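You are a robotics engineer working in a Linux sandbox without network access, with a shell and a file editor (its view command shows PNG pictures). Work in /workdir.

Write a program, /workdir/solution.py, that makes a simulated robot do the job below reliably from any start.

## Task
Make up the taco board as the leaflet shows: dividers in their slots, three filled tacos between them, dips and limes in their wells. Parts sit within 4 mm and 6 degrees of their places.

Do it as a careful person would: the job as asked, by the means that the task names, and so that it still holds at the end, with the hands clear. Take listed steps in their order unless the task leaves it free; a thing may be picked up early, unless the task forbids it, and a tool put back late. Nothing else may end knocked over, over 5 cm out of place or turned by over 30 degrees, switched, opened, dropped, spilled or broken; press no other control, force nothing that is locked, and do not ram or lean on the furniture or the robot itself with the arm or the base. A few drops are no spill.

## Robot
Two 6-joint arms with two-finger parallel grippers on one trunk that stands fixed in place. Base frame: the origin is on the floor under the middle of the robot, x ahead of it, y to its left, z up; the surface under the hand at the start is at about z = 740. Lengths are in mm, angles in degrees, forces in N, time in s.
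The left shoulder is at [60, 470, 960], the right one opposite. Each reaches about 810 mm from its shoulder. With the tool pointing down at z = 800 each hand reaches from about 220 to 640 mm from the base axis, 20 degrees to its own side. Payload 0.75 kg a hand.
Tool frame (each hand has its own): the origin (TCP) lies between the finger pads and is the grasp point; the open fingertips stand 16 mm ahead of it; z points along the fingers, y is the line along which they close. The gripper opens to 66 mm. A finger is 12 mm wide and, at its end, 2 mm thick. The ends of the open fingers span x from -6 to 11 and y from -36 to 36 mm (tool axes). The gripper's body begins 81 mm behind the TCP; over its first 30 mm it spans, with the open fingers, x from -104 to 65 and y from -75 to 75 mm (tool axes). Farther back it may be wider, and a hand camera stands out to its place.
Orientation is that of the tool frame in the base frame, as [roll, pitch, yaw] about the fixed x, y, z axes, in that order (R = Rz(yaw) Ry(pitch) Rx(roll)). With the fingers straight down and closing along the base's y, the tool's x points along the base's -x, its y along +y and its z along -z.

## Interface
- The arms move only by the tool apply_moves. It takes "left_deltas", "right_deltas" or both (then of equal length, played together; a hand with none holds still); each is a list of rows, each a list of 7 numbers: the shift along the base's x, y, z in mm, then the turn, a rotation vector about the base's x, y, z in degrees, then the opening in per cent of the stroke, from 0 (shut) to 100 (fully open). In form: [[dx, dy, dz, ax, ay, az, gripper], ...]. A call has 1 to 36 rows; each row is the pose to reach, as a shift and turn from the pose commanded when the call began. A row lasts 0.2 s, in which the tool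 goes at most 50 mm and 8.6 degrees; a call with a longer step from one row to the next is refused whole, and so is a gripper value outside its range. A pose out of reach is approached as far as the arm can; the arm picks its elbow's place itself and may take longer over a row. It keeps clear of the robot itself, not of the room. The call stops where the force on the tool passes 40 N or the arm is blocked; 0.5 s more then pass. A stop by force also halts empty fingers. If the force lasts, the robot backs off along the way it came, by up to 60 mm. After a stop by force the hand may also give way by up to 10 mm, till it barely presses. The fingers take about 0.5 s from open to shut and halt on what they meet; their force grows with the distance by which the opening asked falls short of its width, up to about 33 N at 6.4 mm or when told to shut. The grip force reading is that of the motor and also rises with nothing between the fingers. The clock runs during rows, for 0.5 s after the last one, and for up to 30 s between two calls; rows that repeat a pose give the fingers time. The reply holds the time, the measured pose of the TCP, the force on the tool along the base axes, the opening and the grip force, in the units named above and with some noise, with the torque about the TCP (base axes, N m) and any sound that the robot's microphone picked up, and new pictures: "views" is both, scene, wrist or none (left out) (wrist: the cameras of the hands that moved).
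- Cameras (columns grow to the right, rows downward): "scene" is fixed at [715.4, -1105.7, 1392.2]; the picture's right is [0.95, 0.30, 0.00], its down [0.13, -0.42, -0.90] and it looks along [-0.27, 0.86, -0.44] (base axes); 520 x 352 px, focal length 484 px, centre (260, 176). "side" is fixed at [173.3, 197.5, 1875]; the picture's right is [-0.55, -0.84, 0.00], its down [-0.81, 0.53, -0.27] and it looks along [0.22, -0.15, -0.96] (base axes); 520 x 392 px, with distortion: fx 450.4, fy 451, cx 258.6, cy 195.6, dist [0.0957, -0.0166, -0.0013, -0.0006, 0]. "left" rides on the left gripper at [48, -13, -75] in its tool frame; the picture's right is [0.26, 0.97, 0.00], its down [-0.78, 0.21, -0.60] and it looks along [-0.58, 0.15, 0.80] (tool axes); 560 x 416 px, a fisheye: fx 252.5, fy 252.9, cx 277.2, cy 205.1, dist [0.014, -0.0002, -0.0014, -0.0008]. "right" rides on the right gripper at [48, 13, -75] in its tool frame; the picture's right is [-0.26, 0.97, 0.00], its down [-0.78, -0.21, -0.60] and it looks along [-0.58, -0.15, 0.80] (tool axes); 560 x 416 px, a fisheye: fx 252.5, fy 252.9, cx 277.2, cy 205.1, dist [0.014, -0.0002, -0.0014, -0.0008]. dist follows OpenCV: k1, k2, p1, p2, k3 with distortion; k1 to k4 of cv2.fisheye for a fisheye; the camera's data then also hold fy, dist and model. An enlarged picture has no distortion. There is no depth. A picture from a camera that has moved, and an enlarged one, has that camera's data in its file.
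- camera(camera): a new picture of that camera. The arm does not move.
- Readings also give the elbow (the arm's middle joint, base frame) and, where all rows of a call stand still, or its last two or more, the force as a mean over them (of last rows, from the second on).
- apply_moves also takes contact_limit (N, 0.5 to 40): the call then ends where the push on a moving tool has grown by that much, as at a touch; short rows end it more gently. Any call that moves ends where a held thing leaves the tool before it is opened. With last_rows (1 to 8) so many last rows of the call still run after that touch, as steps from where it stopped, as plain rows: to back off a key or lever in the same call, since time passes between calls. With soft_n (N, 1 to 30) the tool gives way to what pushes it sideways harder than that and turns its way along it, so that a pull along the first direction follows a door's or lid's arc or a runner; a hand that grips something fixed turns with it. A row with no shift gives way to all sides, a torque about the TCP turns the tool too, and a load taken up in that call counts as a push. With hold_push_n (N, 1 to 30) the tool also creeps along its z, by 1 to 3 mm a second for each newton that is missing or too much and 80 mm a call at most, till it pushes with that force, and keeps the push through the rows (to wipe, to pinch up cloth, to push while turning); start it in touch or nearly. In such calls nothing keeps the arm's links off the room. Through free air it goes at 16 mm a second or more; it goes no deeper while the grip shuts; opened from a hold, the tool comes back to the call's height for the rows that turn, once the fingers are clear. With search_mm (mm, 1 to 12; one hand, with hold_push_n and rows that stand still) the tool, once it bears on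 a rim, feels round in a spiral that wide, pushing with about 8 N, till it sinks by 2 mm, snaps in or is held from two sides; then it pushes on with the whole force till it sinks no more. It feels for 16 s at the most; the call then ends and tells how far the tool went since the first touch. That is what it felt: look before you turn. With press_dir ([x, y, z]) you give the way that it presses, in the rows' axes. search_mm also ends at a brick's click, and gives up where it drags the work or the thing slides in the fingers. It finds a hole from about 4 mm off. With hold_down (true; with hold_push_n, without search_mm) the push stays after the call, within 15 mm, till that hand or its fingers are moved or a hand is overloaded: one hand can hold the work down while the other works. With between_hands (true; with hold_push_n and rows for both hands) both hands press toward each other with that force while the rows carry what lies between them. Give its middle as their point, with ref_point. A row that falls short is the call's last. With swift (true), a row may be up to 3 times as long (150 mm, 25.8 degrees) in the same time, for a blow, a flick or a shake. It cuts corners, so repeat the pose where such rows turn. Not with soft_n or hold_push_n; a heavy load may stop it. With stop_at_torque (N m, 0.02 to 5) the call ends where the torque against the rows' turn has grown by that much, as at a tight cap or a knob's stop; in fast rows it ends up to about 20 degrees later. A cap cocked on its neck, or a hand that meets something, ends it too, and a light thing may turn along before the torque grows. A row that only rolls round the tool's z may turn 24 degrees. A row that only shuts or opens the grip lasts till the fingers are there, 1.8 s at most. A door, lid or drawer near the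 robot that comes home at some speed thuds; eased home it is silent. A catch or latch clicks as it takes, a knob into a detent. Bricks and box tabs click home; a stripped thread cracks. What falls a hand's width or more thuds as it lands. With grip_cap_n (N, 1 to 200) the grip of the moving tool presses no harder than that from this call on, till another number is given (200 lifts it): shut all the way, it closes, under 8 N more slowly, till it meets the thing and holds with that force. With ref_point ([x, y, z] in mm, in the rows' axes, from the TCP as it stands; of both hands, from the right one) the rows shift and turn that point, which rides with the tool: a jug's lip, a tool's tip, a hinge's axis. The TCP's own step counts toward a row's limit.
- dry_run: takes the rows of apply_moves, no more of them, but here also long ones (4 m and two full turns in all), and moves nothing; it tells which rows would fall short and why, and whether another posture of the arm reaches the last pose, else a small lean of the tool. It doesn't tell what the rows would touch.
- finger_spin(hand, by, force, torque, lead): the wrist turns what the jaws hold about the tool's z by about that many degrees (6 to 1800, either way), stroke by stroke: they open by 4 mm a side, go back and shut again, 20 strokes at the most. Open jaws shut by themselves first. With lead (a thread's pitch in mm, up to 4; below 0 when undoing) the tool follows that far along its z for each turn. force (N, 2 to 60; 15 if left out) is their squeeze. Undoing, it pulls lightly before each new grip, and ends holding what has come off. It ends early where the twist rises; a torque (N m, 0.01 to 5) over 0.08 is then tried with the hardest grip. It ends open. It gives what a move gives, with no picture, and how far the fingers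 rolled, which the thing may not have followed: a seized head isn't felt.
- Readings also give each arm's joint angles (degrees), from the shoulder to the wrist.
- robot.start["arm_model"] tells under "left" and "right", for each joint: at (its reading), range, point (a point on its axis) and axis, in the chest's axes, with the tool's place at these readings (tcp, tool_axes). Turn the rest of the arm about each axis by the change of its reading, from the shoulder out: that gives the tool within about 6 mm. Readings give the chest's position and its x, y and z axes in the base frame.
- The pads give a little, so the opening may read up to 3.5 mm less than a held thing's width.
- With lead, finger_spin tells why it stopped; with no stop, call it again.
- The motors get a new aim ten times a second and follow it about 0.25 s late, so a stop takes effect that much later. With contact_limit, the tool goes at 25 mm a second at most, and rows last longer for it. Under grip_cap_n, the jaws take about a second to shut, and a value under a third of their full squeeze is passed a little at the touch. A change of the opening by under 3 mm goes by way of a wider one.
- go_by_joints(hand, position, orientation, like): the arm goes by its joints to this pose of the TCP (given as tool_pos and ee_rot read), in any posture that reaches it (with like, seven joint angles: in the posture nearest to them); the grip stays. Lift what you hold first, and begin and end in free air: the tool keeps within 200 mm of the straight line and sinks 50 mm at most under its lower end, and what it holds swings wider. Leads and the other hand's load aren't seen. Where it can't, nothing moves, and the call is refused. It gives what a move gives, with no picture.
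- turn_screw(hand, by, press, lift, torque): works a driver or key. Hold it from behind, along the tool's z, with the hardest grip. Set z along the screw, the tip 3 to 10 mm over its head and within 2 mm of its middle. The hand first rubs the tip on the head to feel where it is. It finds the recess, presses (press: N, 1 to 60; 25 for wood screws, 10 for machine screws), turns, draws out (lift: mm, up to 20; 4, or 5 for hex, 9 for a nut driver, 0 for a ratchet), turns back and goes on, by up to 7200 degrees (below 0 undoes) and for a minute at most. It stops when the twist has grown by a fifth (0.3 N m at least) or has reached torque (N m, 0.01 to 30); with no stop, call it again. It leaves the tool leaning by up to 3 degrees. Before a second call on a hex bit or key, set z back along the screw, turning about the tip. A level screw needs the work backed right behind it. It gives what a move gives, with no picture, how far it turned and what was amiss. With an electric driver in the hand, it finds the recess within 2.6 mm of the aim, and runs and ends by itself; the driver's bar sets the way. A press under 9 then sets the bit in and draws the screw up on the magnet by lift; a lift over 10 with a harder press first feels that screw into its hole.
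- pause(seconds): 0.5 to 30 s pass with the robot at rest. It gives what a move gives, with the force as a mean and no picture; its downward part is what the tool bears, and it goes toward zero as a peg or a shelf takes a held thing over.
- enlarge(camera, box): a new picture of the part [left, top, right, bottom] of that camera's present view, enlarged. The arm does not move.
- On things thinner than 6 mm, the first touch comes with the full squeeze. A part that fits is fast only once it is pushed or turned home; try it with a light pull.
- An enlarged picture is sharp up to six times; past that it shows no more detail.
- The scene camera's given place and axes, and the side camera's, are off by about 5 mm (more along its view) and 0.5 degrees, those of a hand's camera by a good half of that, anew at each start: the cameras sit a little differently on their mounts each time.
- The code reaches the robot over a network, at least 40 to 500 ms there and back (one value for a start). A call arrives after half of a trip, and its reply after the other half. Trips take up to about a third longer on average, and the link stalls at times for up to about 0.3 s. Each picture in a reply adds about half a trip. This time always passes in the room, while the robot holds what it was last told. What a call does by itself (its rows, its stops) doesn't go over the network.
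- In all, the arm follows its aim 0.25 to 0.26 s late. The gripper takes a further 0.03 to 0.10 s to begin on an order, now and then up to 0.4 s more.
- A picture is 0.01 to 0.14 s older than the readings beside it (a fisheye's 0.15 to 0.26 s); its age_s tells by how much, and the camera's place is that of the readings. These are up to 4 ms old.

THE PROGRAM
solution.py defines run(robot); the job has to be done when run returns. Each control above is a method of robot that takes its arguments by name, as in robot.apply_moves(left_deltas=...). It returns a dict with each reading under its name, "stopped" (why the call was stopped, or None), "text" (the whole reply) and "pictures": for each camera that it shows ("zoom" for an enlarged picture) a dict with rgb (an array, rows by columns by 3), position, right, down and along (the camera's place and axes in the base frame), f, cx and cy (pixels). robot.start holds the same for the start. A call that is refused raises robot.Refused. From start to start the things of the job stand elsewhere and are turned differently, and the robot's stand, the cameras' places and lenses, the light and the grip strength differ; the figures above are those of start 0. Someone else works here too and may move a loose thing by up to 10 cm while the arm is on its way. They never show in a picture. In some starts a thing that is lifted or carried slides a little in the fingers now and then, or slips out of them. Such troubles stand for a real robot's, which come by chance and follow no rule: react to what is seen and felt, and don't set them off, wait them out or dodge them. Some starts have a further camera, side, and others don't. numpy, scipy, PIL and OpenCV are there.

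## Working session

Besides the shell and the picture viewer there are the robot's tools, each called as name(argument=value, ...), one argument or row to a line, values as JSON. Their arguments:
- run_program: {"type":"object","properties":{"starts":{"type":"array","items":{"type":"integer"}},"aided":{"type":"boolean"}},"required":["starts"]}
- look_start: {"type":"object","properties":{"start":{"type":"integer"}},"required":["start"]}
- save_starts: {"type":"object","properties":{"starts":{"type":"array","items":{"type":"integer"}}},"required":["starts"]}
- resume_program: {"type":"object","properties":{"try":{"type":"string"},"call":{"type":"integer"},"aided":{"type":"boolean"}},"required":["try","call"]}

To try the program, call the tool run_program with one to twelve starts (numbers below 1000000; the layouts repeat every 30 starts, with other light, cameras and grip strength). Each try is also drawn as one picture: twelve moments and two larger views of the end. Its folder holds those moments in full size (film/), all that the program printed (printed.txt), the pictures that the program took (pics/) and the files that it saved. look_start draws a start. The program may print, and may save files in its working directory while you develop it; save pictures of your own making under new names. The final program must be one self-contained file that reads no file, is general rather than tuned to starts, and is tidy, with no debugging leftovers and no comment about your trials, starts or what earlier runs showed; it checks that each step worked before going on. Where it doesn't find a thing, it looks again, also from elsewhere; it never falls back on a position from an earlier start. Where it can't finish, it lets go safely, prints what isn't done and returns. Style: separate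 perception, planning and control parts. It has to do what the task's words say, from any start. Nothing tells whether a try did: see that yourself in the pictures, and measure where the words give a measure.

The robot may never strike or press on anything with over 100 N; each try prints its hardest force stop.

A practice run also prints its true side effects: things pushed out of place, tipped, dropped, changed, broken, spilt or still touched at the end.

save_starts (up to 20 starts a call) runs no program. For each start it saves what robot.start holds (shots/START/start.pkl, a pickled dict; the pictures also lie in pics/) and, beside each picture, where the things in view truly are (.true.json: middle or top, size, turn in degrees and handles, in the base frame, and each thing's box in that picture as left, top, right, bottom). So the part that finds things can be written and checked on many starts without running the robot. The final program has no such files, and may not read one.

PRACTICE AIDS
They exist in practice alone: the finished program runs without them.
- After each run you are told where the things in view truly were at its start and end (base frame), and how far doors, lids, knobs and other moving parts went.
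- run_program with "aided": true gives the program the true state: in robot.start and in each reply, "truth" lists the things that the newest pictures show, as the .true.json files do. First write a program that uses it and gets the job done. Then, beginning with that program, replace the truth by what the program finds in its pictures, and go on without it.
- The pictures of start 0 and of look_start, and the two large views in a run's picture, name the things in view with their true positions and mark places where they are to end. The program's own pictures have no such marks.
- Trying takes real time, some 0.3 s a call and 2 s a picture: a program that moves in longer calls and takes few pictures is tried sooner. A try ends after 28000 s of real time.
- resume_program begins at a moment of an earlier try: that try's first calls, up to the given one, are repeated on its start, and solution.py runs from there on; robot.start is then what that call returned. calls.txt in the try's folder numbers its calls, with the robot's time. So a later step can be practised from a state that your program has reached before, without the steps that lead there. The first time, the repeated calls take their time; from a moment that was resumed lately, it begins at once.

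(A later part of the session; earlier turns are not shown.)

View /workdir/tmp/a.png

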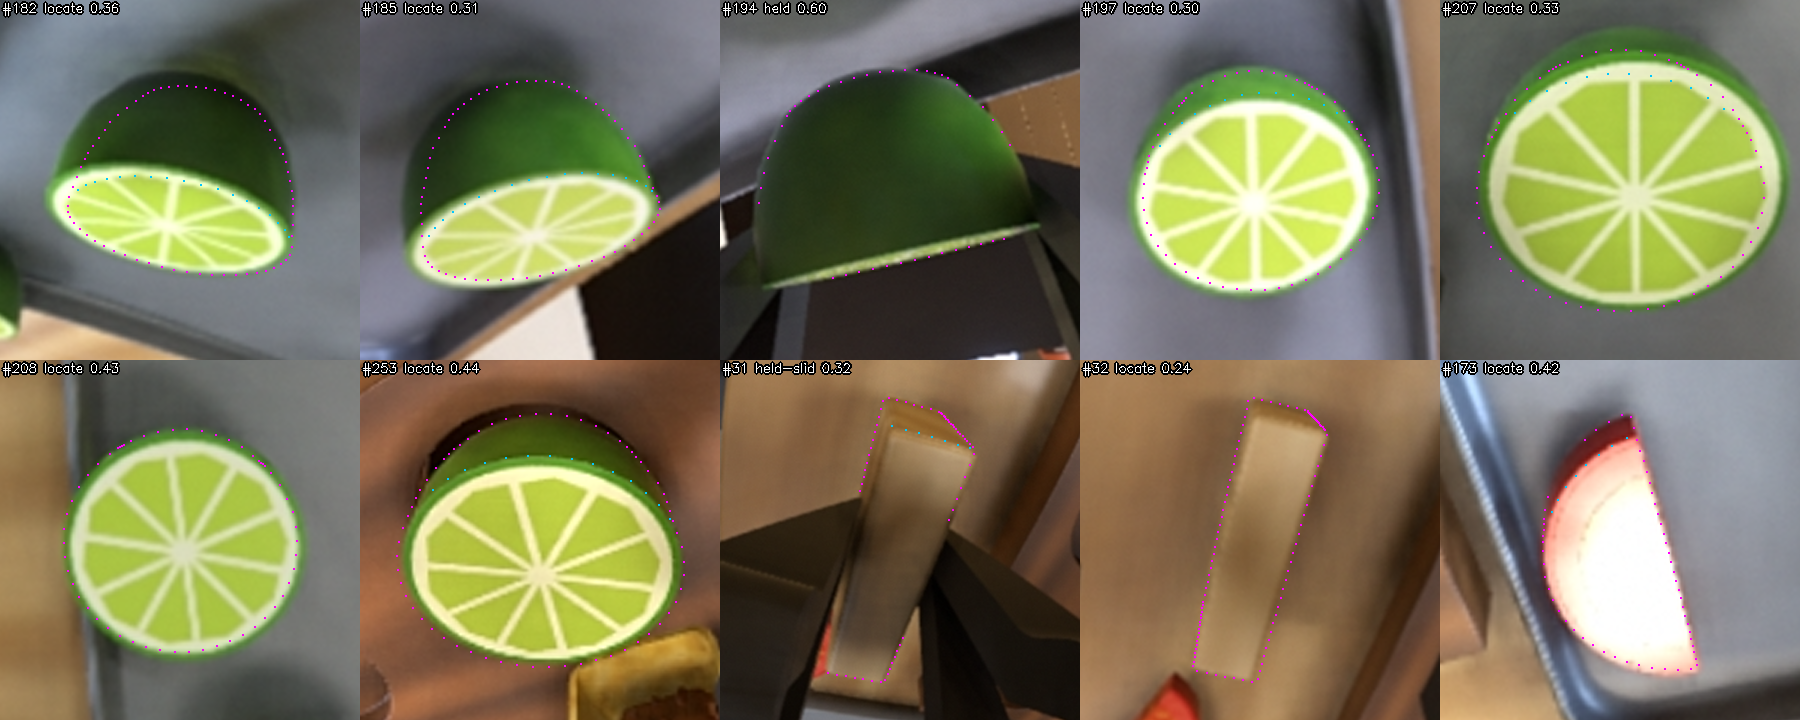

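```bash
cd /workdir && cat src/a_geometry.py src/b_things.py src/c_arm.py
```

```text
"""Make up the taco board as the leaflet shows.

Parts of this file: geometry, models of the things and the arms, perception,
planning, control, and the job itself.  Lengths are in mm and angles in degrees;
a pose is a 4 x 4 matrix in the robot's base frame.
"""
import itertools
from collections import Counter
from dataclasses import dataclass, field, replace

import cv2
import numpy as np
from scipy.optimize import least_squares
from scipy.spatial import ConvexHull
from scipy.spatial.transform import Rotation

# =============================================================================
# Geometry
# =============================================================================

X, Y, Z = range(3)
inv = np.linalg.inv
norm = np.linalg.norm


def shift(x=0.0, y=0.0, z=0.0):
    offset = np.stack(np.broadcast_arrays(x, y, z), -1)
    pose = np.tile(np.eye(4), offset.shape[:-1] + (1, 1))
    pose[..., :3, 3] = offset
    return pose


def turn(axis, degrees):
    angle, i, j = np.radians(degrees), (axis + 1) % 3, (axis + 2) % 3
    pose = np.tile(np.eye(4), np.shape(angle) + (1, 1))
    pose[..., i, i] = pose[..., j, j] = np.cos(angle)
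    pose[..., j, i], pose[..., i, j] = np.sin(angle), -np.sin(angle)
    return pose


def apply(pose, points):
    return points @ np.swapaxes(pose[..., :3, :3], -1, -2) + pose[..., None, :3, 3]


def origin(pose):
    return pose[..., :3, 3]


def heading(pose):
    return np.degrees(np.arctan2(pose[..., 1, 0], pose[..., 0, 0]))


def level(pose, height):
    """The upright pose at that height with the same place and heading."""
    return shift(*origin(pose)[:2], height) @ turn(Z, heading(pose))


def unit(vectors):
    return vectors / np.maximum(norm(vectors, axis=-1, keepdims=True), 1e-9)


def wrap(degrees, period=360.0):
    return (degrees + period / 2) % period - period / 2


def nudged(pose, step):
    """The pose shifted by step[:3] and turned by step[3:], both in its own axes."""
    change = shift(*step[:3])
    change[:3, :3] = Rotation.from_rotvec(step[3:], degrees=True).as_matrix()
    return pose @ change


def step_between(start, end):
    """The step that nudges one pose into the other."""
    change = inv(start) @ end
    rotation = Rotation.from_matrix(change[..., :3, :3]).as_rotvec(degrees=True)
    return np.concatenate([origin(change), rotation], -1)


def grid(*axes):
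    return np.stack(np.meshgrid(*axes, indexing="ij"), -1).reshape(-1, len(axes)).astype(float)


# =============================================================================
# Models of the things
# =============================================================================

TABLE = 740.0
TRAY_FLOOR = 4.0
BOARD_TOP = 24.0
WELL_DEPTH = 10.0


def rectangle(length, width):
    return np.array([[-1, -1], [1, -1], [1, 1], [-1, 1]]) * [length / 2, width / 2]


def circle(diameter, sides=32):
    angles = np.arange(sides) * 2 * np.pi / sides
    return np.column_stack([np.cos(angles), np.sin(angles)]) * diameter / 2


def segment(chord, rise):
    """A slice's outline about the middle of its bounding box, the round side toward -y."""
    radius = (chord ** 2 / 4 + rise ** 2) / (2 * rise)
    angles = np.linspace(-1, 1, 15) * np.arcsin(chord / 2 / radius)
    return np.column_stack([radius * np.sin(angles), radius * (1 - np.cos(angles)) - rise / 2])


def prism(outline, *heights):
    return np.vstack([np.column_stack([outline, np.full(len(outline), z)]) for z in heights])


def hull_planes(corners):
    return np.unique(ConvexHull(corners).equations.round(5), axis=0)


class Shape:
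    """A rigid form of convex pieces that stands on z = 0, with samples along its edges.

    Planes bound each piece; covers bound it with all the room beneath it.
    Each sample has a point, a direction and the normals of the two faces that meet
    there.  Holes are outlines in the top face, of which only the rims are sampled.
    """

    def __init__(self, *pieces, holes=(), pitch=2.5, edge_radius=0.0):
        self.edge_radius = edge_radius
        self.corners = np.vstack(pieces)
        self.planes = [hull_planes(corners) for corners in pieces]
        self.covers = [hull_planes(np.vstack([corners, corners * [1, 1, 0] - [0, 0, 500]])) for corners in pieces]
        self.size = np.ptp(self.corners, axis=0)
        self.radius = norm(self.corners[:, :2], axis=1).max()
        self.footprint = self.corners[ConvexHull(self.corners[:, :2]).vertices, :2]
        edges = [edge + (False,) for corners in pieces for edge in self._creases(corners)]
        for hole in holes:
            rim, up = prism(hole, self.size[Z]), np.eye(3)[Z]
            edges += [(a, b, up, unit(np.cross(up, b - a)), True) for a, b in zip(rim, np.roll(rim, -1, 0))]
        samples = []
        for a, b, first, second, is_rim in edges:
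            count = max(1, round(norm(b - a) / pitch))
            samples += [(a + (b - a) * (i + 0.5) / count, unit(b - a), (first, second), is_rim) for i in range(count)]
        self.points, self.directions, self.normals, self.rims = map(np.array, zip(*samples))
        self.sharp = (self.normals[:, 0] * self.normals[:, 1]).sum(1) < 0.6

    @staticmethod
    def _creases(corners):
        hull = ConvexHull(corners)
        for face, neighbours in enumerate(hull.neighbors):
            for opposite, other in enumerate(neighbours):
                first, second = hull.equations[[face, other], :3]
                if face < other and first @ second < 0.9999:
                    yield (*corners[np.delete(hull.simplices[face], opposite)], first, second)


def shell_shape(length=128.0, foot=36.2, mouth=51.5, height=63.0, wall=2.1):
    """An oval sheet, folded into a flat floor and two leaning sides."""
    half_sheet = height + foot / 2
    fold = np.arcsin(foot / 2 / half_sheet)
    angles = np.linspace(fold, np.pi - fold, 17)
    x, z = length / 2 * np.cos(angles), half_sheet * np.sin(angles) - foot / 2
    y = (foot + (mouth - foot) * z / height) / 2
    side = np.vstack([np.column_stack([x, y - inset, z]) for inset in (0, wall)])
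    angles = np.linspace(-fold, fold, 5)
    end = np.column_stack([length / 2 * np.cos(angles), half_sheet * np.sin(angles)])
    return Shape(side, side * [1, -1, 1], prism(np.vstack([end, -end]), 0, wall))


def lime_shape(diameter=46.0, height=26.0, foot=29.0):
    angles = np.linspace(0, np.arccos(foot / diameter), 4)
    return Shape(np.vstack([prism(circle(diameter * np.cos(a), 24), height * (1 - np.sin(a) / np.sin(angles[-1])))
                            for a in angles]))


def tray_shape(length=350.0, width=280.0, height=14.0, rim=5.0):
    ends = [rectangle(rim, width) + [side * (length - rim) / 2, 0] for side in (1, -1)]
    sides = [rectangle(length, rim) + [0, side * (width - rim) / 2] for side in (1, -1)]
    return Shape(*[prism(outline, 0, height) for outline in ends + sides],
                 prism(rectangle(length, width), 0, TRAY_FLOOR), pitch=12.0)


@dataclass(eq=False)
class Kind:
    """A sort of thing: its form, its colours, and the turn after which it looks the same (0: round)."""

    name: str
    shape: Shape
    period: float
    colours: tuple
    face: tuple = ()


CUP = Shape(prism(circle(54.0), 0, 34.0))
SLICE = Shape(prism(segment(58.0, 25.0), 0, 12.0))

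DIVIDER = Kind("divider", Shape(prism(rectangle(70.0, 18.0), 0, 44.0), edge_radius=1.2), 180, ("beech",))
SHELL = Kind("shell", shell_shape(), 180, ("maize",))
MEAT = Kind("meat", Shape(prism(rectangle(97.0, 23.2), 0, 18.8), edge_radius=2.4), 180, ("meat",))
CHEESE = Kind("cheese", Shape(prism(rectangle(84.0, 24.0), 0, 12.0), edge_radius=0.4), 180, ("cheese",))
TOMATO = Kind("tomato slice", SLICE, 360, ("red",))
AVOCADO = Kind("avocado slice", SLICE, 360, ("green",))
LIME = Kind("lime", lime_shape(), 0, ("green",))
CREAM = Kind("cream dip", CUP, 0, ("white",))
SALSA = Kind("salsa dip", CUP, 0, ("white", "red"), face=("red",))
FILLINGS = (MEAT, CHEESE, TOMATO, AVOCADO)

SLOTS = [(33.0, y) for y in (136.0, 68.0, 0.0, -68.0)]
LIME_WELLS = [(-74.0, 102.0), (-74.0, -34.0)]
DIP_WELLS = [(60.0, -120.0), (-58.0, -120.0)]
HOLES = ([rectangle(71.6, 19.6) + at for at in SLOTS] + [circle(43.6) + at for at in LIME_WELLS]
         + [circle(55.6) + at for at in DIP_WELLS])

BOARD = Kind("board", Shape(prism(rectangle(220.0, 320.0), 0, BOARD_TOP), holes=HOLES, pitch=4.0), 360, ("walnut",))
TRAY = Kind("tray", tray_shape(), 180, ("grey",))
SHEET = np.column_stack([rectangle(150.0, 421.0), [3.0, 266.0, 266.0, 3.0]])
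LEAFLET = Kind("leaflet", Shape(np.vstack([SHEET, SHEET * [1, 1, 0]]), pitch=20.0), 360, ("white",))
BIN_RIM = prism(rectangle(286.0, 185.0), 71.0)
BINS = Kind("row of bins", Shape(prism(rectangle(590.0, 190.0) + [150, 0], 0, 74.0),
                                 prism(rectangle(220.0, 150.0), 0, 130.0), pitch=50.0), 360, ("plastic",))
WALL = Kind("wall", Shape(prism(rectangle(2000.0, 400.0) + [0, 200], 0, 1000.0), pitch=500.0), 360, ())
BEAM = Kind("robot's beam", Shape(prism(rectangle(350.0, 1300.0), 0, 92.0), pitch=500.0), 360, ())
ARM_FOOT = Kind("arm's foot", Shape(prism(circle(210.0, 12), 0, 175.0), prism(circle(170.0, 12), 0, 300.0), pitch=500.0),
                0, ())

FLOORS = {TRAY: TRAY_FLOOR, BOARD: BOARD_TOP}


@dataclass(eq=False)
class Place:
    """Where a part belongs, in the board's frame."""

    kind: Kind
    pose: np.ndarray

    @property
    def sunk(self):
        return origin(self.pose)[Z] < BOARD_TOP


def leaflet_steps():
    """The leaflet's steps in their order; the places within a step may be filled in any order."""
    tacos = [(33.0, y) for y in (102.0, 34.0, -34.0)]

    def step(kinds, spots, height):
        return [Place(kind, shift(*spot, BOARD_TOP + height)) for kind, spot in zip(kinds, spots)]

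    return [step([DIVIDER] * 4, SLOTS, -WELL_DEPTH),
            step([SHELL] * 3, tacos, 0.0),
            step([MEAT] * 3, tacos, 3.0),
            step([CHEESE] * 3, tacos, 22.0),
            step([TOMATO, AVOCADO, TOMATO], tacos, 34.0),
            step([LIME, LIME, SALSA, CREAM], LIME_WELLS + DIP_WELLS, -WELL_DEPTH)]
# =============================================================================
# Model of an arm
# =============================================================================

# The hand frame lies between the fingertips: z points back to the wrist, x away
# from the hand's camera, y along the closing line.
TOOL_TO_HAND = shift(z=16.0) @ turn(Y, 180.0)
UPPER_ARM, FOREARM, HAND_LENGTH = 305.9, 300.0, 215.7
STROKE = 66.0

# How far an arm may differ from its readings: joint zeros, place of the shoulder,
# place and turn of the hand's camera.
ERROR_SPREAD = np.array([1.5, 1.0, 1.0, 3.0, 2.0, 3.0] + [7.0, 7.0, 4.0] + [2.5, 2.5, 4.0] + [0.3] * 3)


class ArmModel:
    """Kinematics of one arm, as read from its motors and as it truly stands."""

    def __init__(self, side, start):
        self.side = side
        self.sign = 1 if side == "left" else -1
        self.shoulder = np.array([60.0, 470.0 * self.sign, 960.0])
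        self.errors = np.zeros(len(ERROR_SPREAD))
        self.balance = np.ones(3)
        picture = start["pictures"][side]
        camera = shift(*picture["position"])
        camera[:3, :3] = Rotation.from_matrix(
            np.transpose([picture["right"], picture["down"], picture["along"]])).as_matrix()
        self.nominal_mount = inv(self.read_pose(start)) @ camera

    def read_pose(self, reply):
        tool = shift(*reply[self.side + "_tool_pos"])
        tool[:3, :3] = Rotation.from_euler("xyz", reply[self.side + "_ee_rot"], degrees=True).as_matrix()
        return tool @ TOOL_TO_HAND

    def forward(self, joints):
        q = np.moveaxis(joints, -1, 0)
        return (shift(*self.shoulder) @ turn(Z, q[0]) @ turn(Y, q[1]) @ shift(z=UPPER_ARM)
                @ turn(Y, q[2]) @ shift(z=FOREARM) @ turn(Z, q[3]) @ turn(Y, q[4]) @ turn(Z, q[5])
                @ shift(z=HAND_LENGTH) @ turn(Y, 180.0))

    def inverse(self, pose):
        x, y, z = np.moveaxis(origin(pose) + HAND_LENGTH * pose[..., :3, Z] - self.shoulder, -1, 0)
        bend = (x * x + y * y + z * z - UPPER_ARM ** 2 - FOREARM ** 2) / (2 * UPPER_ARM * FOREARM)
        elbow = np.arccos(np.clip(bend, -1, 1))
        lift = np.arctan2(np.hypot(x, y), z) - np.arctan2(FOREARM * np.sin(elbow), UPPER_ARM + FOREARM * np.cos(elbow))
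        swing = np.arctan2(y, x)
        wrist = turn(Y, -np.degrees(lift + elbow)) @ turn(Z, -np.degrees(swing)) @ pose @ turn(Y, 180.0)
        return np.degrees(np.stack([swing, lift, elbow,
                                    np.arctan2(wrist[..., 1, 2], wrist[..., 0, 2]),
                                    np.arccos(np.clip(wrist[..., 2, 2], -1, 1)),
                                    np.arctan2(wrist[..., 2, 1], -wrist[..., 2, 0])], -1))

    def hand(self, joints, errors=None):
        """True pose of the hand at these joint readings."""
        errors = self.errors if errors is None else errors
        return shift(*errors[6:9]) @ self.forward(joints + errors[:6])

    def mount(self, errors=None):
        """True pose of the camera in the hand frame."""
        return nudged(self.nominal_mount, (self.errors if errors is None else errors)[9:])

    def camera(self, joints, errors=None):
        return self.hand(joints, errors) @ self.mount(errors)

    def joints_for(self, pose):
        """Joint readings at which the hand truly has this pose."""
        return self.inverse(shift(*-self.errors[6:9]) @ pose) - self.errors[:6]

    def slack(self, pose):
        """Degrees left to the nearest joint limit, stretched elbow or straight wrist."""
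        joints = self.joints_for(pose)
        low = np.array([-80.0, -40.0, 15.0, -110.0, 10.0, -168.0])
        high = np.array([80.0, 80.5, 163.0, 110.0, 106.0, 168.0])
        return np.minimum(joints - low, high - joints).min(-1)
```

```bash
cd /workdir && cat src/d_perception.py
```

```text
# =============================================================================
# Perception
# =============================================================================

BOARD_COLOUR = np.array([143.0, 100.0, 73.0])

# Typical colours of each material, from shaded to glaring, under a light that gives the board its colour.
SWATCHES = {
    "beech": [(120, 92, 60), (149, 128, 96), (221, 180, 124), (244, 210, 154), (255, 240, 190)],
    "maize": [(100, 72, 15), (132, 88, 14), (142, 105, 31), (188, 150, 56), (225, 185, 65), (236, 216, 112)],
    "meat": [(68, 36, 25), (110, 54, 29), (136, 72, 46), (150, 90, 70), (185, 105, 68)],
    "cheese": [(140, 88, 20), (203, 140, 42), (243, 177, 70), (252, 195, 95), (255, 221, 116), (255, 248, 155),
               (255, 252, 190)],
    "red": [(146, 35, 20), (175, 58, 33), (220, 80, 45), (236, 105, 62), (252, 132, 96)],
    "green": [(45, 72, 15), (70, 130, 35), (107, 142, 51), (180, 208, 85), (212, 224, 122), (236, 245, 165),
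              (246, 254, 195)],
    "white": [(164, 151, 136), (185, 180, 178), (230, 216, 199), (220, 228, 240), (254, 252, 244)],
    "walnut": [(60, 38, 25), (94, 65, 49), (142, 93, 62), (146, 104, 78), (130, 102, 90), (185, 130, 95)],
    "grey": [(73, 70, 68), (98, 97, 98), (131, 128, 127), (129, 131, 142), (170, 168, 174)],
    "table": [(133, 102, 70), (151, 109, 66), (189, 147, 96), (194, 159, 116), (220, 172, 115)],
    "plastic": [(45, 75, 100), (70, 110, 145), (110, 150, 195), (185, 125, 135), (135, 85, 90)],
    "dark": [(45, 43, 43), (20, 20, 20)],
}
BACKGROUNDS = ("walnut", "grey", "table")
OPPONENT = np.array([[1 / 3, 1 / 3, 1 / 3], [1.0, -1.0, 0.0], [0.0, 1.0, -1.0]], np.float32)
COLOUR_SPREAD = np.array([0.25, 0.05, 0.09])


def opponent(rgb):
    """Brightness, redness and yellowness on a logarithmic scale."""
    return np.log(np.asarray(rgb, np.float32) + 15) @ OPPONENT.T


def material_tables():
    """For each material, how likely each cell of the colour cube is to show it."""
    cells = opponent(grid(*[np.arange(3, 256, 6)] * 3)) / COLOUR_SPREAD
    likeness = {name: np.max([(1 + ((cells - swatch) ** 2).sum(1) / 8) ** -5
                              for swatch in opponent(swatches) / COLOUR_SPREAD], 0)
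                for name, swatches in SWATCHES.items()}
    rivalry = {name: value * (1.0 if name in BACKGROUNDS else 0.15) for name, value in likeness.items()}
    total = sum(rivalry.values()) + 1e-3
    return {name: (value / (value + total - rivalry[name])).astype(np.float32) for name, value in likeness.items()}


MATERIALS = material_tables()

FINGER_WEDGE = np.array([[side * (7 + 0.25 * z), y, z] for z in (-0.7, 68.0)
                         for y in (0.085 * z, 2.5 + 0.42 * z) for side in (1, -1)])
FINGER_ROOT = np.array([[side * x, y, z] for x, z in ((20, 56), (26, 59), (27.5, 64), (25, 72), (20, 115))
                        for y in (6, 29) for side in (1, -1)])


def placed_planes(planes, pose):
    normals = planes[:, :3] @ pose[:3, :3].T
    return np.column_stack([normals, planes[:, 3] - normals @ origin(pose)])


def hits(planes, eye, points, before=1.0):
    """Whether the lines of sight enter a convex piece before that share of the way to the points."""
    slopes = (points - eye) @ planes[:, :3].T + 1e-9
    shares = -(planes[:, :3] @ eye + planes[:, 3]) / slopes
    entry = np.where(slopes < 0, shares, 0).max(1)
    return entry < np.minimum(np.where(slopes > 0, shares, np.inf).min(1), before)


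def sample(image, pixels):
    flat = pixels.reshape(-1, pixels.shape[-2], 2).astype(np.float32)
    values = cv2.remap(image, flat, None, cv2.INTER_LINEAR, borderMode=cv2.BORDER_REPLICATE)
    return values.reshape(pixels.shape[:-1] + image.shape[2:])


@dataclass(eq=False)
class Thing:
    """A thing where it stands, and the poses in which a hand has failed to move it."""

    kind: Kind
    pose: np.ndarray
    failures: list = field(default_factory=list)

    @property
    def middle(self):
        return apply(self.pose, np.array([[0, 0, self.kind.shape.size[Z] / 2]]))[0]


class View:
    """One picture of a hand's fisheye camera, and where it was taken from."""

    FIELD = 1.07

    def __init__(self, arm, joints, opening, picture):
        self.arm, self.joints, self.opening, self.rgb = arm, joints, opening, picture["rgb"]
        self.focal = np.array([picture["f"], picture.get("fy", picture["f"])])
        self.centre = np.array([picture["cx"], picture["cy"]])
        self.distortion = np.append(np.asarray(picture["dist"])[::-1], 1.0)
        self.tones = opponent(cv2.GaussianBlur(self.rgb.astype(np.float32), (0, 0), 0.6)) * np.float32([1, 2, 1.2])
        across, down = (cv2.Sobel(self.tones, -1, *order, scale=1 / 8) for order in ((1, 0), (0, 1)))
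        doubled = np.dstack([(across ** 2 - down ** 2).sum(2), 2 * (across * down).sum(2)])
        self.grain = cv2.GaussianBlur(doubled / (norm(doubled, axis=2, keepdims=True) + 0.04 ** 2), (0, 0), 0.8)
        self.refresh()

    def refresh(self):
        """Take over the arm's present calibration and white balance."""
        self.hand, self.camera = self.arm.hand(self.joints), self.arm.camera(self.joints)
        self.eye = origin(self.camera)
        balanced = np.where(self.rgb < 250, np.minimum(self.rgb * self.arm.balance, 255), self.rgb)
        self.cells = (balanced // 6).astype(np.int32) @ np.int32([43 * 43, 43, 1])
        rows, columns = np.indices(self.rgb.shape[:2])
        free = (norm((np.dstack([columns, rows]) - self.centre) / self.focal, axis=2) < self.FIELD).astype(np.uint8)
        for piece, side in itertools.product((FINGER_WEDGE, FINGER_ROOT), (1, -1)):
            corners = apply(self.hand, (piece + [0, self.opening / 2, 0]) * [1, side, 1])
            pixels = self.project((corners + corners[:, None]).reshape(-1, 3) / 2)
            cv2.fillConvexPoly(free, cv2.convexHull(pixels.round().astype(np.int32)), 0)
        self.free = cv2.erode(free, np.ones((7, 7)), borderValue=0).astype(np.float32)

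    def project(self, points):
        local = (points - self.eye) @ self.camera[:3, :3]
        off_axis = np.maximum(np.hypot(local[..., 0], local[..., 1]), 1e-9)
        angle = np.minimum(np.arctan2(off_axis, local[..., 2]), 1.5)
        stretch = angle * np.polyval(self.distortion, angle ** 2) / off_axis
        return local[..., :2] * stretch[..., None] * self.focal + self.centre

    def material(self, names):
        return sum(MATERIALS[name] for name in names)[self.cells]

    def shows(self, points, others=()):
        """Which points lie in the picture, hidden by neither the fingers nor the other things."""
        shown = sample(self.free, self.project(points)) > 0.9
        centre = points.mean(0)
        sight, extent = centre - self.eye, norm(points - centre, axis=1).max()
        for thing in others:
            nearest = self.eye + sight * np.clip((thing.middle - self.eye) @ sight / (sight @ sight), 0, 1)
            if norm(thing.middle - nearest) < extent + norm(thing.kind.shape.size) / 2:
                for planes in thing.kind.shape.planes:
                    shown &= ~hits(placed_planes(planes, thing.pose) - [0, 0, 0, 0.5], self.eye, points, 0.985)
        return shown


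class Contour:
    """The edges of a shape as a view would show them, and how they move with its pose."""

    def __init__(self, view, kind, pose, others):
        shape = kind.shape
        eye = apply(inv(pose), view.eye[None])[0]
        sights = unit(eye - shape.points)
        facing = np.einsum("nij,nj->ni", shape.normals, sights)
        boundary = (facing[:, 0] > 0) != (facing[:, 1] > 0)
        index = np.flatnonzero(boundary | (shape.sharp & (facing.min(1) > np.where(shape.rims, 0, 0.12))))
        for planes in shape.planes:
            index = index[~hits(planes + [0, 0, 0, 0.1], eye, shape.points[index], 1.0)]
        shown = view.shows(apply(pose, shape.points[index]), others)
        self.share = shown.mean()
        index = index[shown]
        self.count = len(index)
        points, self.rims = shape.points[index], shape.rims[index]
        outward = unit(np.cross(shape.directions[index], sights[index]))
        outward *= np.where((outward * shape.normals[index, 1]).sum(1) * self.rims
                            + (outward * shape.normals[index].sum(1)).sum(1) * ~self.rims < 0, -1, 1)[:, None]
        self.outline = boundary[index] & ~self.rims
        for planes in shape.planes:
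            self.outline &= ~hits(planes, eye, points + outward, np.inf)
        bisectors = shape.normals[index].sum(1)
        points = points + shape.edge_radius * (np.where(boundary[index, None], outward, unit(bisectors))
                                               - 2 * bisectors / (bisectors ** 2).sum(1, keepdims=True))
        self.pixels = view.project(apply(pose, points))
        by_shift = np.stack([view.project(apply(pose, points + axis * 0.1)) - self.pixels
                             for axis in np.eye(3)], -1) / 0.1
        self.motion = np.concatenate([by_shift, np.radians(np.cross(points[:, None], by_shift))], -1)
        along = np.einsum("nij,nj->ni", by_shift, shape.directions[index])
        self.weights = np.minimum(norm(along, axis=1) * 1.5, 1.0)
        self.along = unit(along)
        self.across = self.along[:, ::-1] * [1, -1]
        self.across *= np.sign(np.einsum("ni,nij,nj->n", self.across, by_shift, outward))[:, None]

    def likeness(self, view, material, steps):
        """How well the picture's edges and colours agree with the contour after each step."""
        pixels = self.pixels + (self.motion @ steps.T).transpose(2, 0, 1)
        x, y = self.across.T
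        score = (sample(view.grain, pixels) * np.column_stack([x * x - y * y, 2 * x * y])).sum(2)
        if self.outline.any():
            rim, across = pixels[:, self.outline], 2.0 * self.across[self.outline]
            score[:, self.outline] += sample(material, rim - across) - sample(material, rim + across)
        return score @ self.weights / self.weights.sum()

    def contrast(self, material):
        """How much more of its material the picture shows inside the outline than around it."""
        if not self.outline.any():
            return 0.0
        rim, across = self.pixels[self.outline], self.across[self.outline]
        inside = rim + (rim.mean(0) - rim) * np.array([0.15, 0.35, 0.6])[:, None, None]
        return sample(material, inside).mean() - sample(material, rim + 4 * across).mean()

    def edges(self, view, material, reach):
        """Offsets and strengths of the picture's edges on a line across each sample."""
        offsets = np.arange(-reach - 2, reach + 2.1, 0.5)
        lines = self.pixels[:, None] + offsets[:, None] * self.across[:, None]
        tones = sum(sample(view.tones, lines + side * self.along[:, None]) for side in (-1.2, 0, 1.2)) / 3
        slope = np.gradient(tones, 0.5, axis=1)
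        strength = np.where(self.rims[:, None], -slope[..., 0], norm(slope, axis=2))
        before, at, after = strength[:, 3:-5], strength[:, 4:-4], strength[:, 5:-3]
        peaks = (at >= before) & (at > after) & (at > 0)
        places = offsets[4:-4] + 0.25 * (before - after) / np.minimum(before - 2 * at + after, -1e-6) * peaks
        own = sample(material, lines)
        fitting = np.where(self.outline[:, None], np.clip(0.6 + own[:, :-8] - own[:, 8:], 0.15, 1.0), 0.8)
        return places, peaks * fitting * at ** 2 / (at ** 2 + 0.028 ** 2)


@dataclass
class Match:
    """A pose found in a view: how firmly (information), on how much of the thing (share), and how well."""

    pose: np.ndarray
    information: np.ndarray = field(default_factory=lambda: np.zeros((6, 6)))
    share: float = 0.0
    support: float = 0.0
    colour: float = 0.0

    @property
    def quality(self):
        return self.support + 0.7 * self.colour


def search(view, kind, pose, others, span):
    """The best pose on a grid of steps within the span along each of the six axes."""
    contour = Contour(view, kind, pose, others)
    if contour.count < 8:
        return pose
    pace = np.sqrt((contour.motion ** 2).sum(1).mean(0))
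    counts = np.minimum(np.ceil(np.asarray(span) * pace / 1.5), 9).astype(int)
    steps = grid(*[np.linspace(-limit, limit, 2 * count + 1) for limit, count in zip(span, counts)])
    scores = contour.likeness(view, view.material(kind.colours), steps)
    return nudged(pose, steps[np.argmax(scores - 0.03 * ((steps / np.maximum(span, 1e-9)) ** 2).sum(1))])


def fit(view, kind, pose, others, spread, expected=None, reaches=(4.0, 2.5, 2.0)):
    """Move the pose till its edges lie on the picture's, held near the expected pose by the spread."""
    material = view.material(kind.colours)
    expected = pose if expected is None else expected
    stiffness = np.diag(1 / np.square(spread))
    for reach in reaches:
        contour = Contour(view, kind, pose, others)
        if contour.count < 8:
            return Match(pose)
        places, strengths = contour.edges(view, material, reach)
        motion = np.einsum("ni,nij->nj", contour.across, contour.motion)
        astray, step, rows = step_between(expected, pose), np.zeros(6), np.arange(contour.count)
        for width in reach * np.array([0.7, 0.5, 0.4]):
            nearness = strengths / (1 + ((places - (motion @ step)[:, None]) / width) ** 2) ** 2
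            best = nearness.argmax(1)
            weighted = motion.T * nearness[rows, best] * contour.weights
            step = np.linalg.solve(weighted @ motion + stiffness, weighted @ places[rows, best] - stiffness @ astray)
        pose = nudged(pose, step)
    return Match(pose, weighted @ motion, contour.share, np.average(nearness.max(1), weights=contour.weights),
                 contour.contrast(material))


def floor_heights(points, things):
    """The height of the table, tray or board beneath each point."""
    heights = np.full(len(points), TABLE)
    for thing in things:
        if thing.kind in FLOORS:
            over = (abs(apply(inv(thing.pose), points)[:, :2]) < thing.kind.shape.size[:2] / 2).all(1)
            heights[over] = TABLE + FLOORS[thing.kind]
    return heights


def grounded(pose, things):
    return level(pose, floor_heights(origin(pose)[None], things)[0])


def coverage(colours, points, views):
    """How surely the views, the steepest above all, show these colours at the points."""
    total, weight = 0.0, 1e-3
    for view in views:
        pixels = view.project(points)
        trust = sample(view.free, pixels) * unit(view.eye - points)[..., Z] ** 4
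        total, weight = total + trust * sample(view.material(colours), pixels), weight + trust
    return (total / weight).astype(np.float32)


def bare_table(views, things):
    """Points between the trays and the board around which the views show nothing but the table."""
    points = grid(np.arange(250, 500, 20), np.arange(-216, 217, 24), [TABLE])
    around = points[:, None] + grid(*[np.arange(-40, 41, 10)] * 2, [0])
    bounds = hull_planes(np.vstack([apply(thing.pose, thing.kind.shape.corners)[:, :2]
                                    for thing in things if thing.kind in FLOORS]))
    within = (points[:, :2] @ bounds[:, :2].T + bounds[:, 2]).max(1) < -22
    return points[within & ((coverage(("table",), around, views) > 0.3).mean(1) > 0.9)]


def likely_poses(kind, views, most, things=()):
    """Poses at which the views show a patch of the kind's colour and outline."""
    shape = kind.shape
    pitch = max(3.0, shape.radius / 30)
    xs, ys = np.arange(130, 950, pitch), np.arange(-760, 900, pitch)
    points = grid(xs, ys, [shape.size[Z] * (0.6 if kind is SHELL else 1.0)])
    points[:, Z] += floor_heights(points, things)
    plan = coverage(kind.face or kind.colours, points.reshape(len(xs), len(ys), 3), views)
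    yaws = np.arange(0, kind.period or 1, np.clip(600 / shape.radius, 4, 15))
    half = int(shape.radius / pitch) + 4
    responses = []
    for yaw in yaws:
        inside = np.zeros((2 * half + 1,) * 2, np.float32)
        outline = shape.footprint @ turn(Z, yaw)[:2, :2].T / pitch + half
        cv2.fillConvexPoly(inside, (outline[:, ::-1] * 16).round().astype(np.int32), 1, shift=4)
        around = cv2.dilate(inside, np.ones((5, 5))) - inside
        responses.append(cv2.filter2D(plan, -1, inside / inside.sum() - around / around.sum()))
    best, best_yaw = np.max(responses, 0), np.argmax(responses, 0)
    poses = []
    while len(poses) < most and best.max() > 0.08:
        i, j = np.unravel_index(best.argmax(), best.shape)
        poses.append(grounded(shift(xs[i], ys[j]) @ turn(Z, yaws[best_yaw[i, j]]), things))
        cv2.circle(best, (int(j), int(i)), int(0.7 * shape.radius / pitch), 0, -1)
    return poses
```

```bash
cd /workdir && cat src/d_scene.py
```

```text
def sight_board(view, guesses, others=()):
    """The board in a view whose camera may be far from where it is thought to be, or None."""
    for guess in guesses:
        for span in (0.0, 20.0):
            start = search(view, BOARD, guess, others, [span, span, 0, 0, 0, span / 3.5])
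            match = fit(view, BOARD, start, others, [20, 20, 10, 3, 3, 5], reaches=(10, 8, 6, 4, 3, 2, 2))
            if match.support > 0.41 and match.share > 0.25:
                return match
    return None


def board_guesses(views):
    for pose in likely_poses(BOARD, views, 2):
        yield from (pose, pose @ turn(Z, 180))


def adjust(arms, sightings, board):
    """Find the arms' errors and the level board's pose that explain all sightings of the board."""
    count = len(ERROR_SPREAD)
    groups = []
    for index, arm in enumerate(arms):
        own = [(view.joints, seen, weight) for view, (seen, weight) in sightings.items() if view.arm is arm]
        if own:
            groups.append((arm, slice(index * count, (index + 1) * count), *map(np.array, zip(*own))))

    def board_at(values):
        return board @ shift(*100 * values[-3:-1]) @ turn(Z, 30 * values[-1])

    def misfits(values):
        parts = [values]
        for arm, own, joints, seen, weights in groups:
            steps = step_between(board_at(values), arm.camera(joints, values[own] * ERROR_SPREAD) @ seen)
            parts.append((weights @ steps[..., None]).ravel())
        return np.concatenate(parts)

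    values = np.concatenate([arm.errors / ERROR_SPREAD for arm in arms] + [np.zeros(3)])
    for loss in ("linear", "soft_l1"):
        values = least_squares(misfits, values, loss=loss, f_scale=2.0, ftol=1e-3).x
    for arm, own, *_ in groups:
        arm.errors = values[own] * ERROR_SPREAD
    return board_at(values)


def calibrate(arms, views):
    """Calibrate the arms and their cameras' colours on the board; returns its pose, or None if the views disagree."""
    board, sightings = None, {}
    for view in views + views:
        if view in sightings:
            continue
        view.refresh()
        match = sight_board(view, itertools.chain([] if board is None else [board], board_guesses([view])))
        if match:
            doubt = 2 * inv(match.information + 1e-3 * np.eye(6)) + np.diag([0.3, 0.3, 0.3, 0.15, 0.15, 0.1]) ** 2
            sightings[view] = inv(view.camera) @ match.pose, inv(np.linalg.cholesky(doubt))
            board = adjust(arms, sightings, level(match.pose, TABLE) if board is None else board)
    for view in views:
        view.refresh()
    strays = [norm(origin(view.camera @ seen) - origin(board)) for view, (seen, _) in sightings.items()]
    note("calibration", np.array(strays))  #DEV
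    if min(sum(view.arm is arm for view in sightings) for arm in arms) < 4 or max(strays) > 5:
        for arm in arms:
            arm.errors = np.zeros(len(ERROR_SPREAD))
        return None
    top = apply(board, grid(np.arange(-100, 101, 10), np.arange(-150, 151, 10), [BOARD_TOP]))
    for arm in arms:
        colours = [sample(view.rgb, view.project(top))[view.shows(top)] for view in sightings if view.arm is arm]
        gains = BOARD_COLOUR / np.median(np.vstack(colours), 0)
        arm.balance = gains / gains.mean()
    return board


def best_views(views, kind, pose, others, most):
    """The views that show most of a thing at this pose, nearest and steepest first."""
    corners = apply(pose, kind.shape.points[::5])

    def merit(view):
        sight = view.eye - origin(pose)
        return view.shows(corners, others).mean() ** 3 * unit(sight)[Z] ** 2 * 300 / norm(sight)

    merits = {view: merit(view) for view in views}
    ranked = sorted(views, key=merits.get, reverse=True)[:most]
    return [view for view in ranked if merits[view] > max(0.02, 0.25 * merits[ranked[0]])]


def home_in(view, kind, pose, others, height_spread):
    """Fit a standing thing, searching on from each result till it stays."""
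    reach, spin = max(8.0, kind.shape.radius / 4), 1.0 if kind.period else 1e-3
    for _ in range(5):
        start = search(view, kind, pose, others, [reach, 7, 0, 0, 0, 7 * bool(kind.period)])
        match = fit(view, kind, start, others, [8, 8, height_spread, 0.1, 0.1, 7 * spin], pose, (5.0, 3.5, 2.5, 2.0))
        if abs(step_between(pose, match.pose)[[X, Y, 5]]).max() < 3.5:
            break
        pose = level(match.pose, origin(pose)[Z])
    return match


def examine(kind, pose, views, others):
    """Fit a standing thing in the best view, and rate it by that view and the next best."""
    views = best_views(views, kind, pose, others, 3)
    if not views:
        return Match(pose)
    first = home_in(views[0], kind, pose, others, 1.5)
    spread = [2, 2, 1.5, 0.3, 0.3, 1.5 if kind.period else 1e-3]
    matches = [first] + [fit(view, kind, first.pose, others, spread) for view in views[1:]]
    return replace(first, support=np.mean([match.support for match in matches]),
                   colour=np.mean([match.colour for match in matches]))


def overlap(first, second):
    """The share of the smaller thing's footprint that lies within the other's."""
    outlines = [apply(thing.pose, prism(thing.kind.shape.footprint, 0))[:, :2].astype(np.float32)
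                for thing in (first, second)]
    return cv2.intersectConvexConvex(*outlines)[0] / min(map(cv2.contourArea, outlines))


def detect(wanted, views, known, least):
    """Parts that stand beside the known things, best first, of each kind as many as are wanted at most."""
    candidates = [(examine(kind, pose, views, known), kind)
                  for kind in set(wanted) for pose in likely_poses(kind, views, 2 * wanted.count(kind) + 7, known)]
    found, wanted = [], list(wanted)
    for match, kind in sorted(candidates, key=lambda candidate: -candidate[0].quality):
        thing = Thing(kind, grounded(match.pose, known))
        if kind in wanted and match.quality > least:
            if all(overlap(thing, other) < 0.2 for other in known + found if other.kind not in FLOORS):
                wanted.remove(kind)
                found.append(thing)
                note("found", kind.name, origin(thing.pose), heading(thing.pose), match.quality)  #DEV
    return found


def frame_scores(kind, frame, poses, views, margin):
    """How clearly an edge runs, and the kind's colour ends, along a four-sided frame at each pose."""
    sides = np.roll(frame, -1, 0) - frame
    outline = (frame + sides * np.linspace(0.12, 0.88, 5 if margin > 10 else 12)[:, None, None]).reshape(-1, 3)
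    inward = np.resize(unit(np.roll(sides, -1, 0)), outline.shape) * margin
    total, weight = 0.0, 0.05
    for view in views:
        material = view.material(kind.colours)
        inner, outer = (view.project(apply(poses, outline + side * inward)) for side in (1, -1))
        trust = sample(view.free, inner) * sample(view.free, outer) * norm(inner - outer, axis=2) ** 2 / margin ** 2
        score = sample(material, inner) - sample(material, outer)
        if margin < 10:
            score += np.tanh(3 * norm(sample(view.tones, inner) - sample(view.tones, outer), axis=2))
        total, weight = total + trust * score, weight + trust
    return (total / weight).mean(1)


def find_frames(kind, frame, yaws, count, views):
    """Large things that show a four-sided frame, such as a rim, by a search from coarse to fine."""
    x, y, yaw = grid(np.arange(280, 900, 25), np.arange(-700, 850, 25), yaws).T
    poses = shift(x, y, TABLE) @ turn(Z, yaw)
    scores = frame_scores(kind, frame, poses, views, 22.0)
    things = []
    while len(things) < count and scores.max() > 0.25:
        pose = poses[scores.argmax()]
        scores[norm(origin(poses) - origin(pose), axis=1) < 1.5 * kind.shape.radius] = 0
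        for span, margin in ((30, 12.0), (14, 6.0), (6, 3.5)):
            x, y, yaw = grid(*[np.linspace(-span, span, 7)] * 3).T
            near = pose @ shift(x, y) @ turn(Z, yaw / 3)
            pose = near[frame_scores(kind, frame, near, views, margin).argmax()]
        things.append(Thing(kind, pose))
    return things


ROBOT_BODY = [Thing(BEAM, shift(z=TABLE))] + [Thing(ARM_FOOT, shift(60.0, y, TABLE)) for y in (470.0, -470.0)]


def find_furniture(views):
    bins = find_frames(BINS, BIN_RIM, (0,), 2, views)
    walls = [Thing(WALL, shift(0, origin(row.pose)[Y] + 100, TABLE)) for row in bins if origin(row.pose)[Y] > 0]
    return (find_frames(TRAY, prism(rectangle(*TRAY.shape.size[:2]), TRAY.shape.size[Z]), (0, 90), 2, views)
            + find_frames(LEAFLET, SHEET, (-12, 0, 12), 1, views) + bins + walls + ROBOT_BODY)


class Scene:
    """What is known to stand on the table, kept up to date from the views."""

    def __init__(self, places):
        self.places = places
        self.board = self.board_home = None
        self.furniture, self.loose, self.placed = list(ROBOT_BODY), [], {}
        self.bare = np.zeros((0, 3))

    def things(self, *without):
        return [thing for thing in [self.board, *self.furniture, *self.loose, *self.placed.values()]
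                if thing and thing not in without]

    def shell_at(self, place):
        """The place of the shell that holds a filling's place, or None."""
        return next((other for other in self.placed if other.kind is SHELL and place.kind in FILLINGS
                     and origin(other.pose)[Y] == origin(place.pose)[Y]), None)

    def goal(self, place):
        """The pose for a place; a filling goes half the way with its shell."""
        shell = self.shell_at(place)
        x, y, _, yaw = self.error(self.placed[shell], shell) / 2 if shell else np.zeros(4)
        return self.board.pose @ place.pose @ shift(x, y) @ turn(Z, yaw)

    def unaccounted(self):
        """The kinds of the parts that are still needed but whose poses aren't known."""
        needed = Counter(place.kind for place in self.places if place not in self.placed)
        return list((needed - Counter(part.kind for part in self.loose)).elements())

    def error(self, part, place):
        """The step from a place to a part, less any turn that leaves the part the same."""
        step, period = step_between(self.goal(place), part.pose), part.kind.period
        return np.append(step[:3], wrap(heading(part.pose) - heading(self.goal(place)), period) if period else 0)

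    def sits(self, part, place, play):
        x, y, z, yaw = self.error(part, place)
        return part.kind is place.kind and np.hypot(x, y) < play and abs(z) < 3 and abs(yaw) < 2 + play

    def set_board(self, pose):
        self.board, self.board_home = Thing(BOARD, pose), pose

    def take_stock(self, views):
        self.furniture, self.loose = find_furniture(views), []
        self.bare = bare_table(views, self.things())
        self.recover(views, 0.6)

    def recover(self, views, least):
        self.loose += detect(self.unaccounted(), views, self.things(), least)

    def locate(self, part, view, held=()):
        """Bring a standing part's pose up to date; False if the view doesn't show it near there."""
        others = self.things(part) + list(held)
        match = home_in(view, part.kind, part.pose, others, 0.5)
        sketch("locate", view, part.kind, part.pose, match, others)  #DEV
        found = match.quality > 0.47 and match.support > 0.24 and match.share > 0.3
        if found:
            part.pose = shift(z=origin(part.pose)[Z] - origin(match.pose)[Z]) @ match.pose
        return found

    def check_seat(self, part, view):
        """See whether a part thought to be down in its hole rests on the rim instead, at one side or all round."""
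        kind, others = part.kind, self.things(part)
        slope = np.degrees(WELL_DEPTH / kind.shape.size[X])
        perches = [shift(z=WELL_DEPTH)] + [turn(Z, yaw) @ shift(1.5, 0, WELL_DEPTH / 2) @ turn(Y, -slope) @ turn(Z, -yaw)
                                           for yaw in range(0, 360, kind.period or 60)]
        seated, *perched = [fit(view, kind, part.pose @ change, others, [3, 3, 0.5, 0.3, 0.3, 2 if kind.period else 1e-3],
                                reaches=(7.0, 4.0, 2.5, 2.0)) for change in [np.eye(4)] + perches]
        best = max(perched, key=lambda match: match.support)
        note("  seat", seated.support, np.array([match.support for match in perched]) * 100)  #DEV
        if best.support > seated.support + 0.08:
            part.pose = best.pose

    def locate_held(self, part, view):
        """Bring the pose of a part in the fingers up to date, as it may have slid; a slice is squeezed narrower."""
        kind, spin = part.kind, 1.0 if part.kind.period else 1e-3
        if kind.shape is SLICE:
            kind = replace(kind, shape=Shape(SLICE.corners * [1, min((view.opening + 0.5) / SLICE.size[Y], 1), 1]))
        firm = fit(view, kind, part.pose, [], [2.0, 0.8, 0.5, 0.3, 0.4, 1.0 * spin], reaches=(5.0, 3.5, 2.5, 2.5))
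        start = search(view, kind, part.pose, [], [8, 0, 6, 0, 0, 0])
        slid = fit(view, kind, start, [], [6, 1, 6, 0.5, 5, 3 * spin], part.pose, (8.0, 5.0, 3.5, 2.5))
        match = slid if slid.support > 1.3 * firm.support + 0.03 else firm
        sketch("held" + ("-slid" if match is slid else ""), view, kind, part.pose, match, [])  #DEV
        if match is firm and slid.support > firm.support + 0.06: note("      (slid", step_between(part.pose, slid.pose), slid.support)  #DEV
        if match.support > 0.25:
            part.pose = match.pose
        return match.support > 0.25

    def track_board(self, view, held=()):
        """Bring the pose of the board, and of all that is placed on it, up to date."""
        others = self.things(self.board) + list(held)
        match = fit(view, BOARD, self.board.pose, others, [1.0, 1.0, 0.6, 0.1, 0.1, 0.25], self.board_home, (5.0, 3.5, 2.5))
        sketch("board", view, BOARD, self.board_home, match, others)  #DEV
        if match.support > 0.33:
            self._move_board(match.pose)
        return match.support > 0.33

    def track_place(self, place, view, held=()):
        """Track the board, and for a filling its shell as well."""
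        seen, shell = self.track_board(view, held), self.shell_at(place)
        if seen and shell:
            self.locate(self.placed[shell], view, held)
        return seen

    def find_board(self, views):
        """Find the board anew, as it may have been moved."""
        for view in views:
            match = sight_board(view, itertools.chain([self.board.pose], board_guesses(views)), self.things(self.board))
            if match:
                self.board_home = level(match.pose, TABLE)
                self._move_board(self.board_home)
                return

    def _move_board(self, pose):
        change = pose @ inv(self.board.pose)
        for thing in [self.board, *self.placed.values()]:
            thing.pose = change @ thing.pose
```

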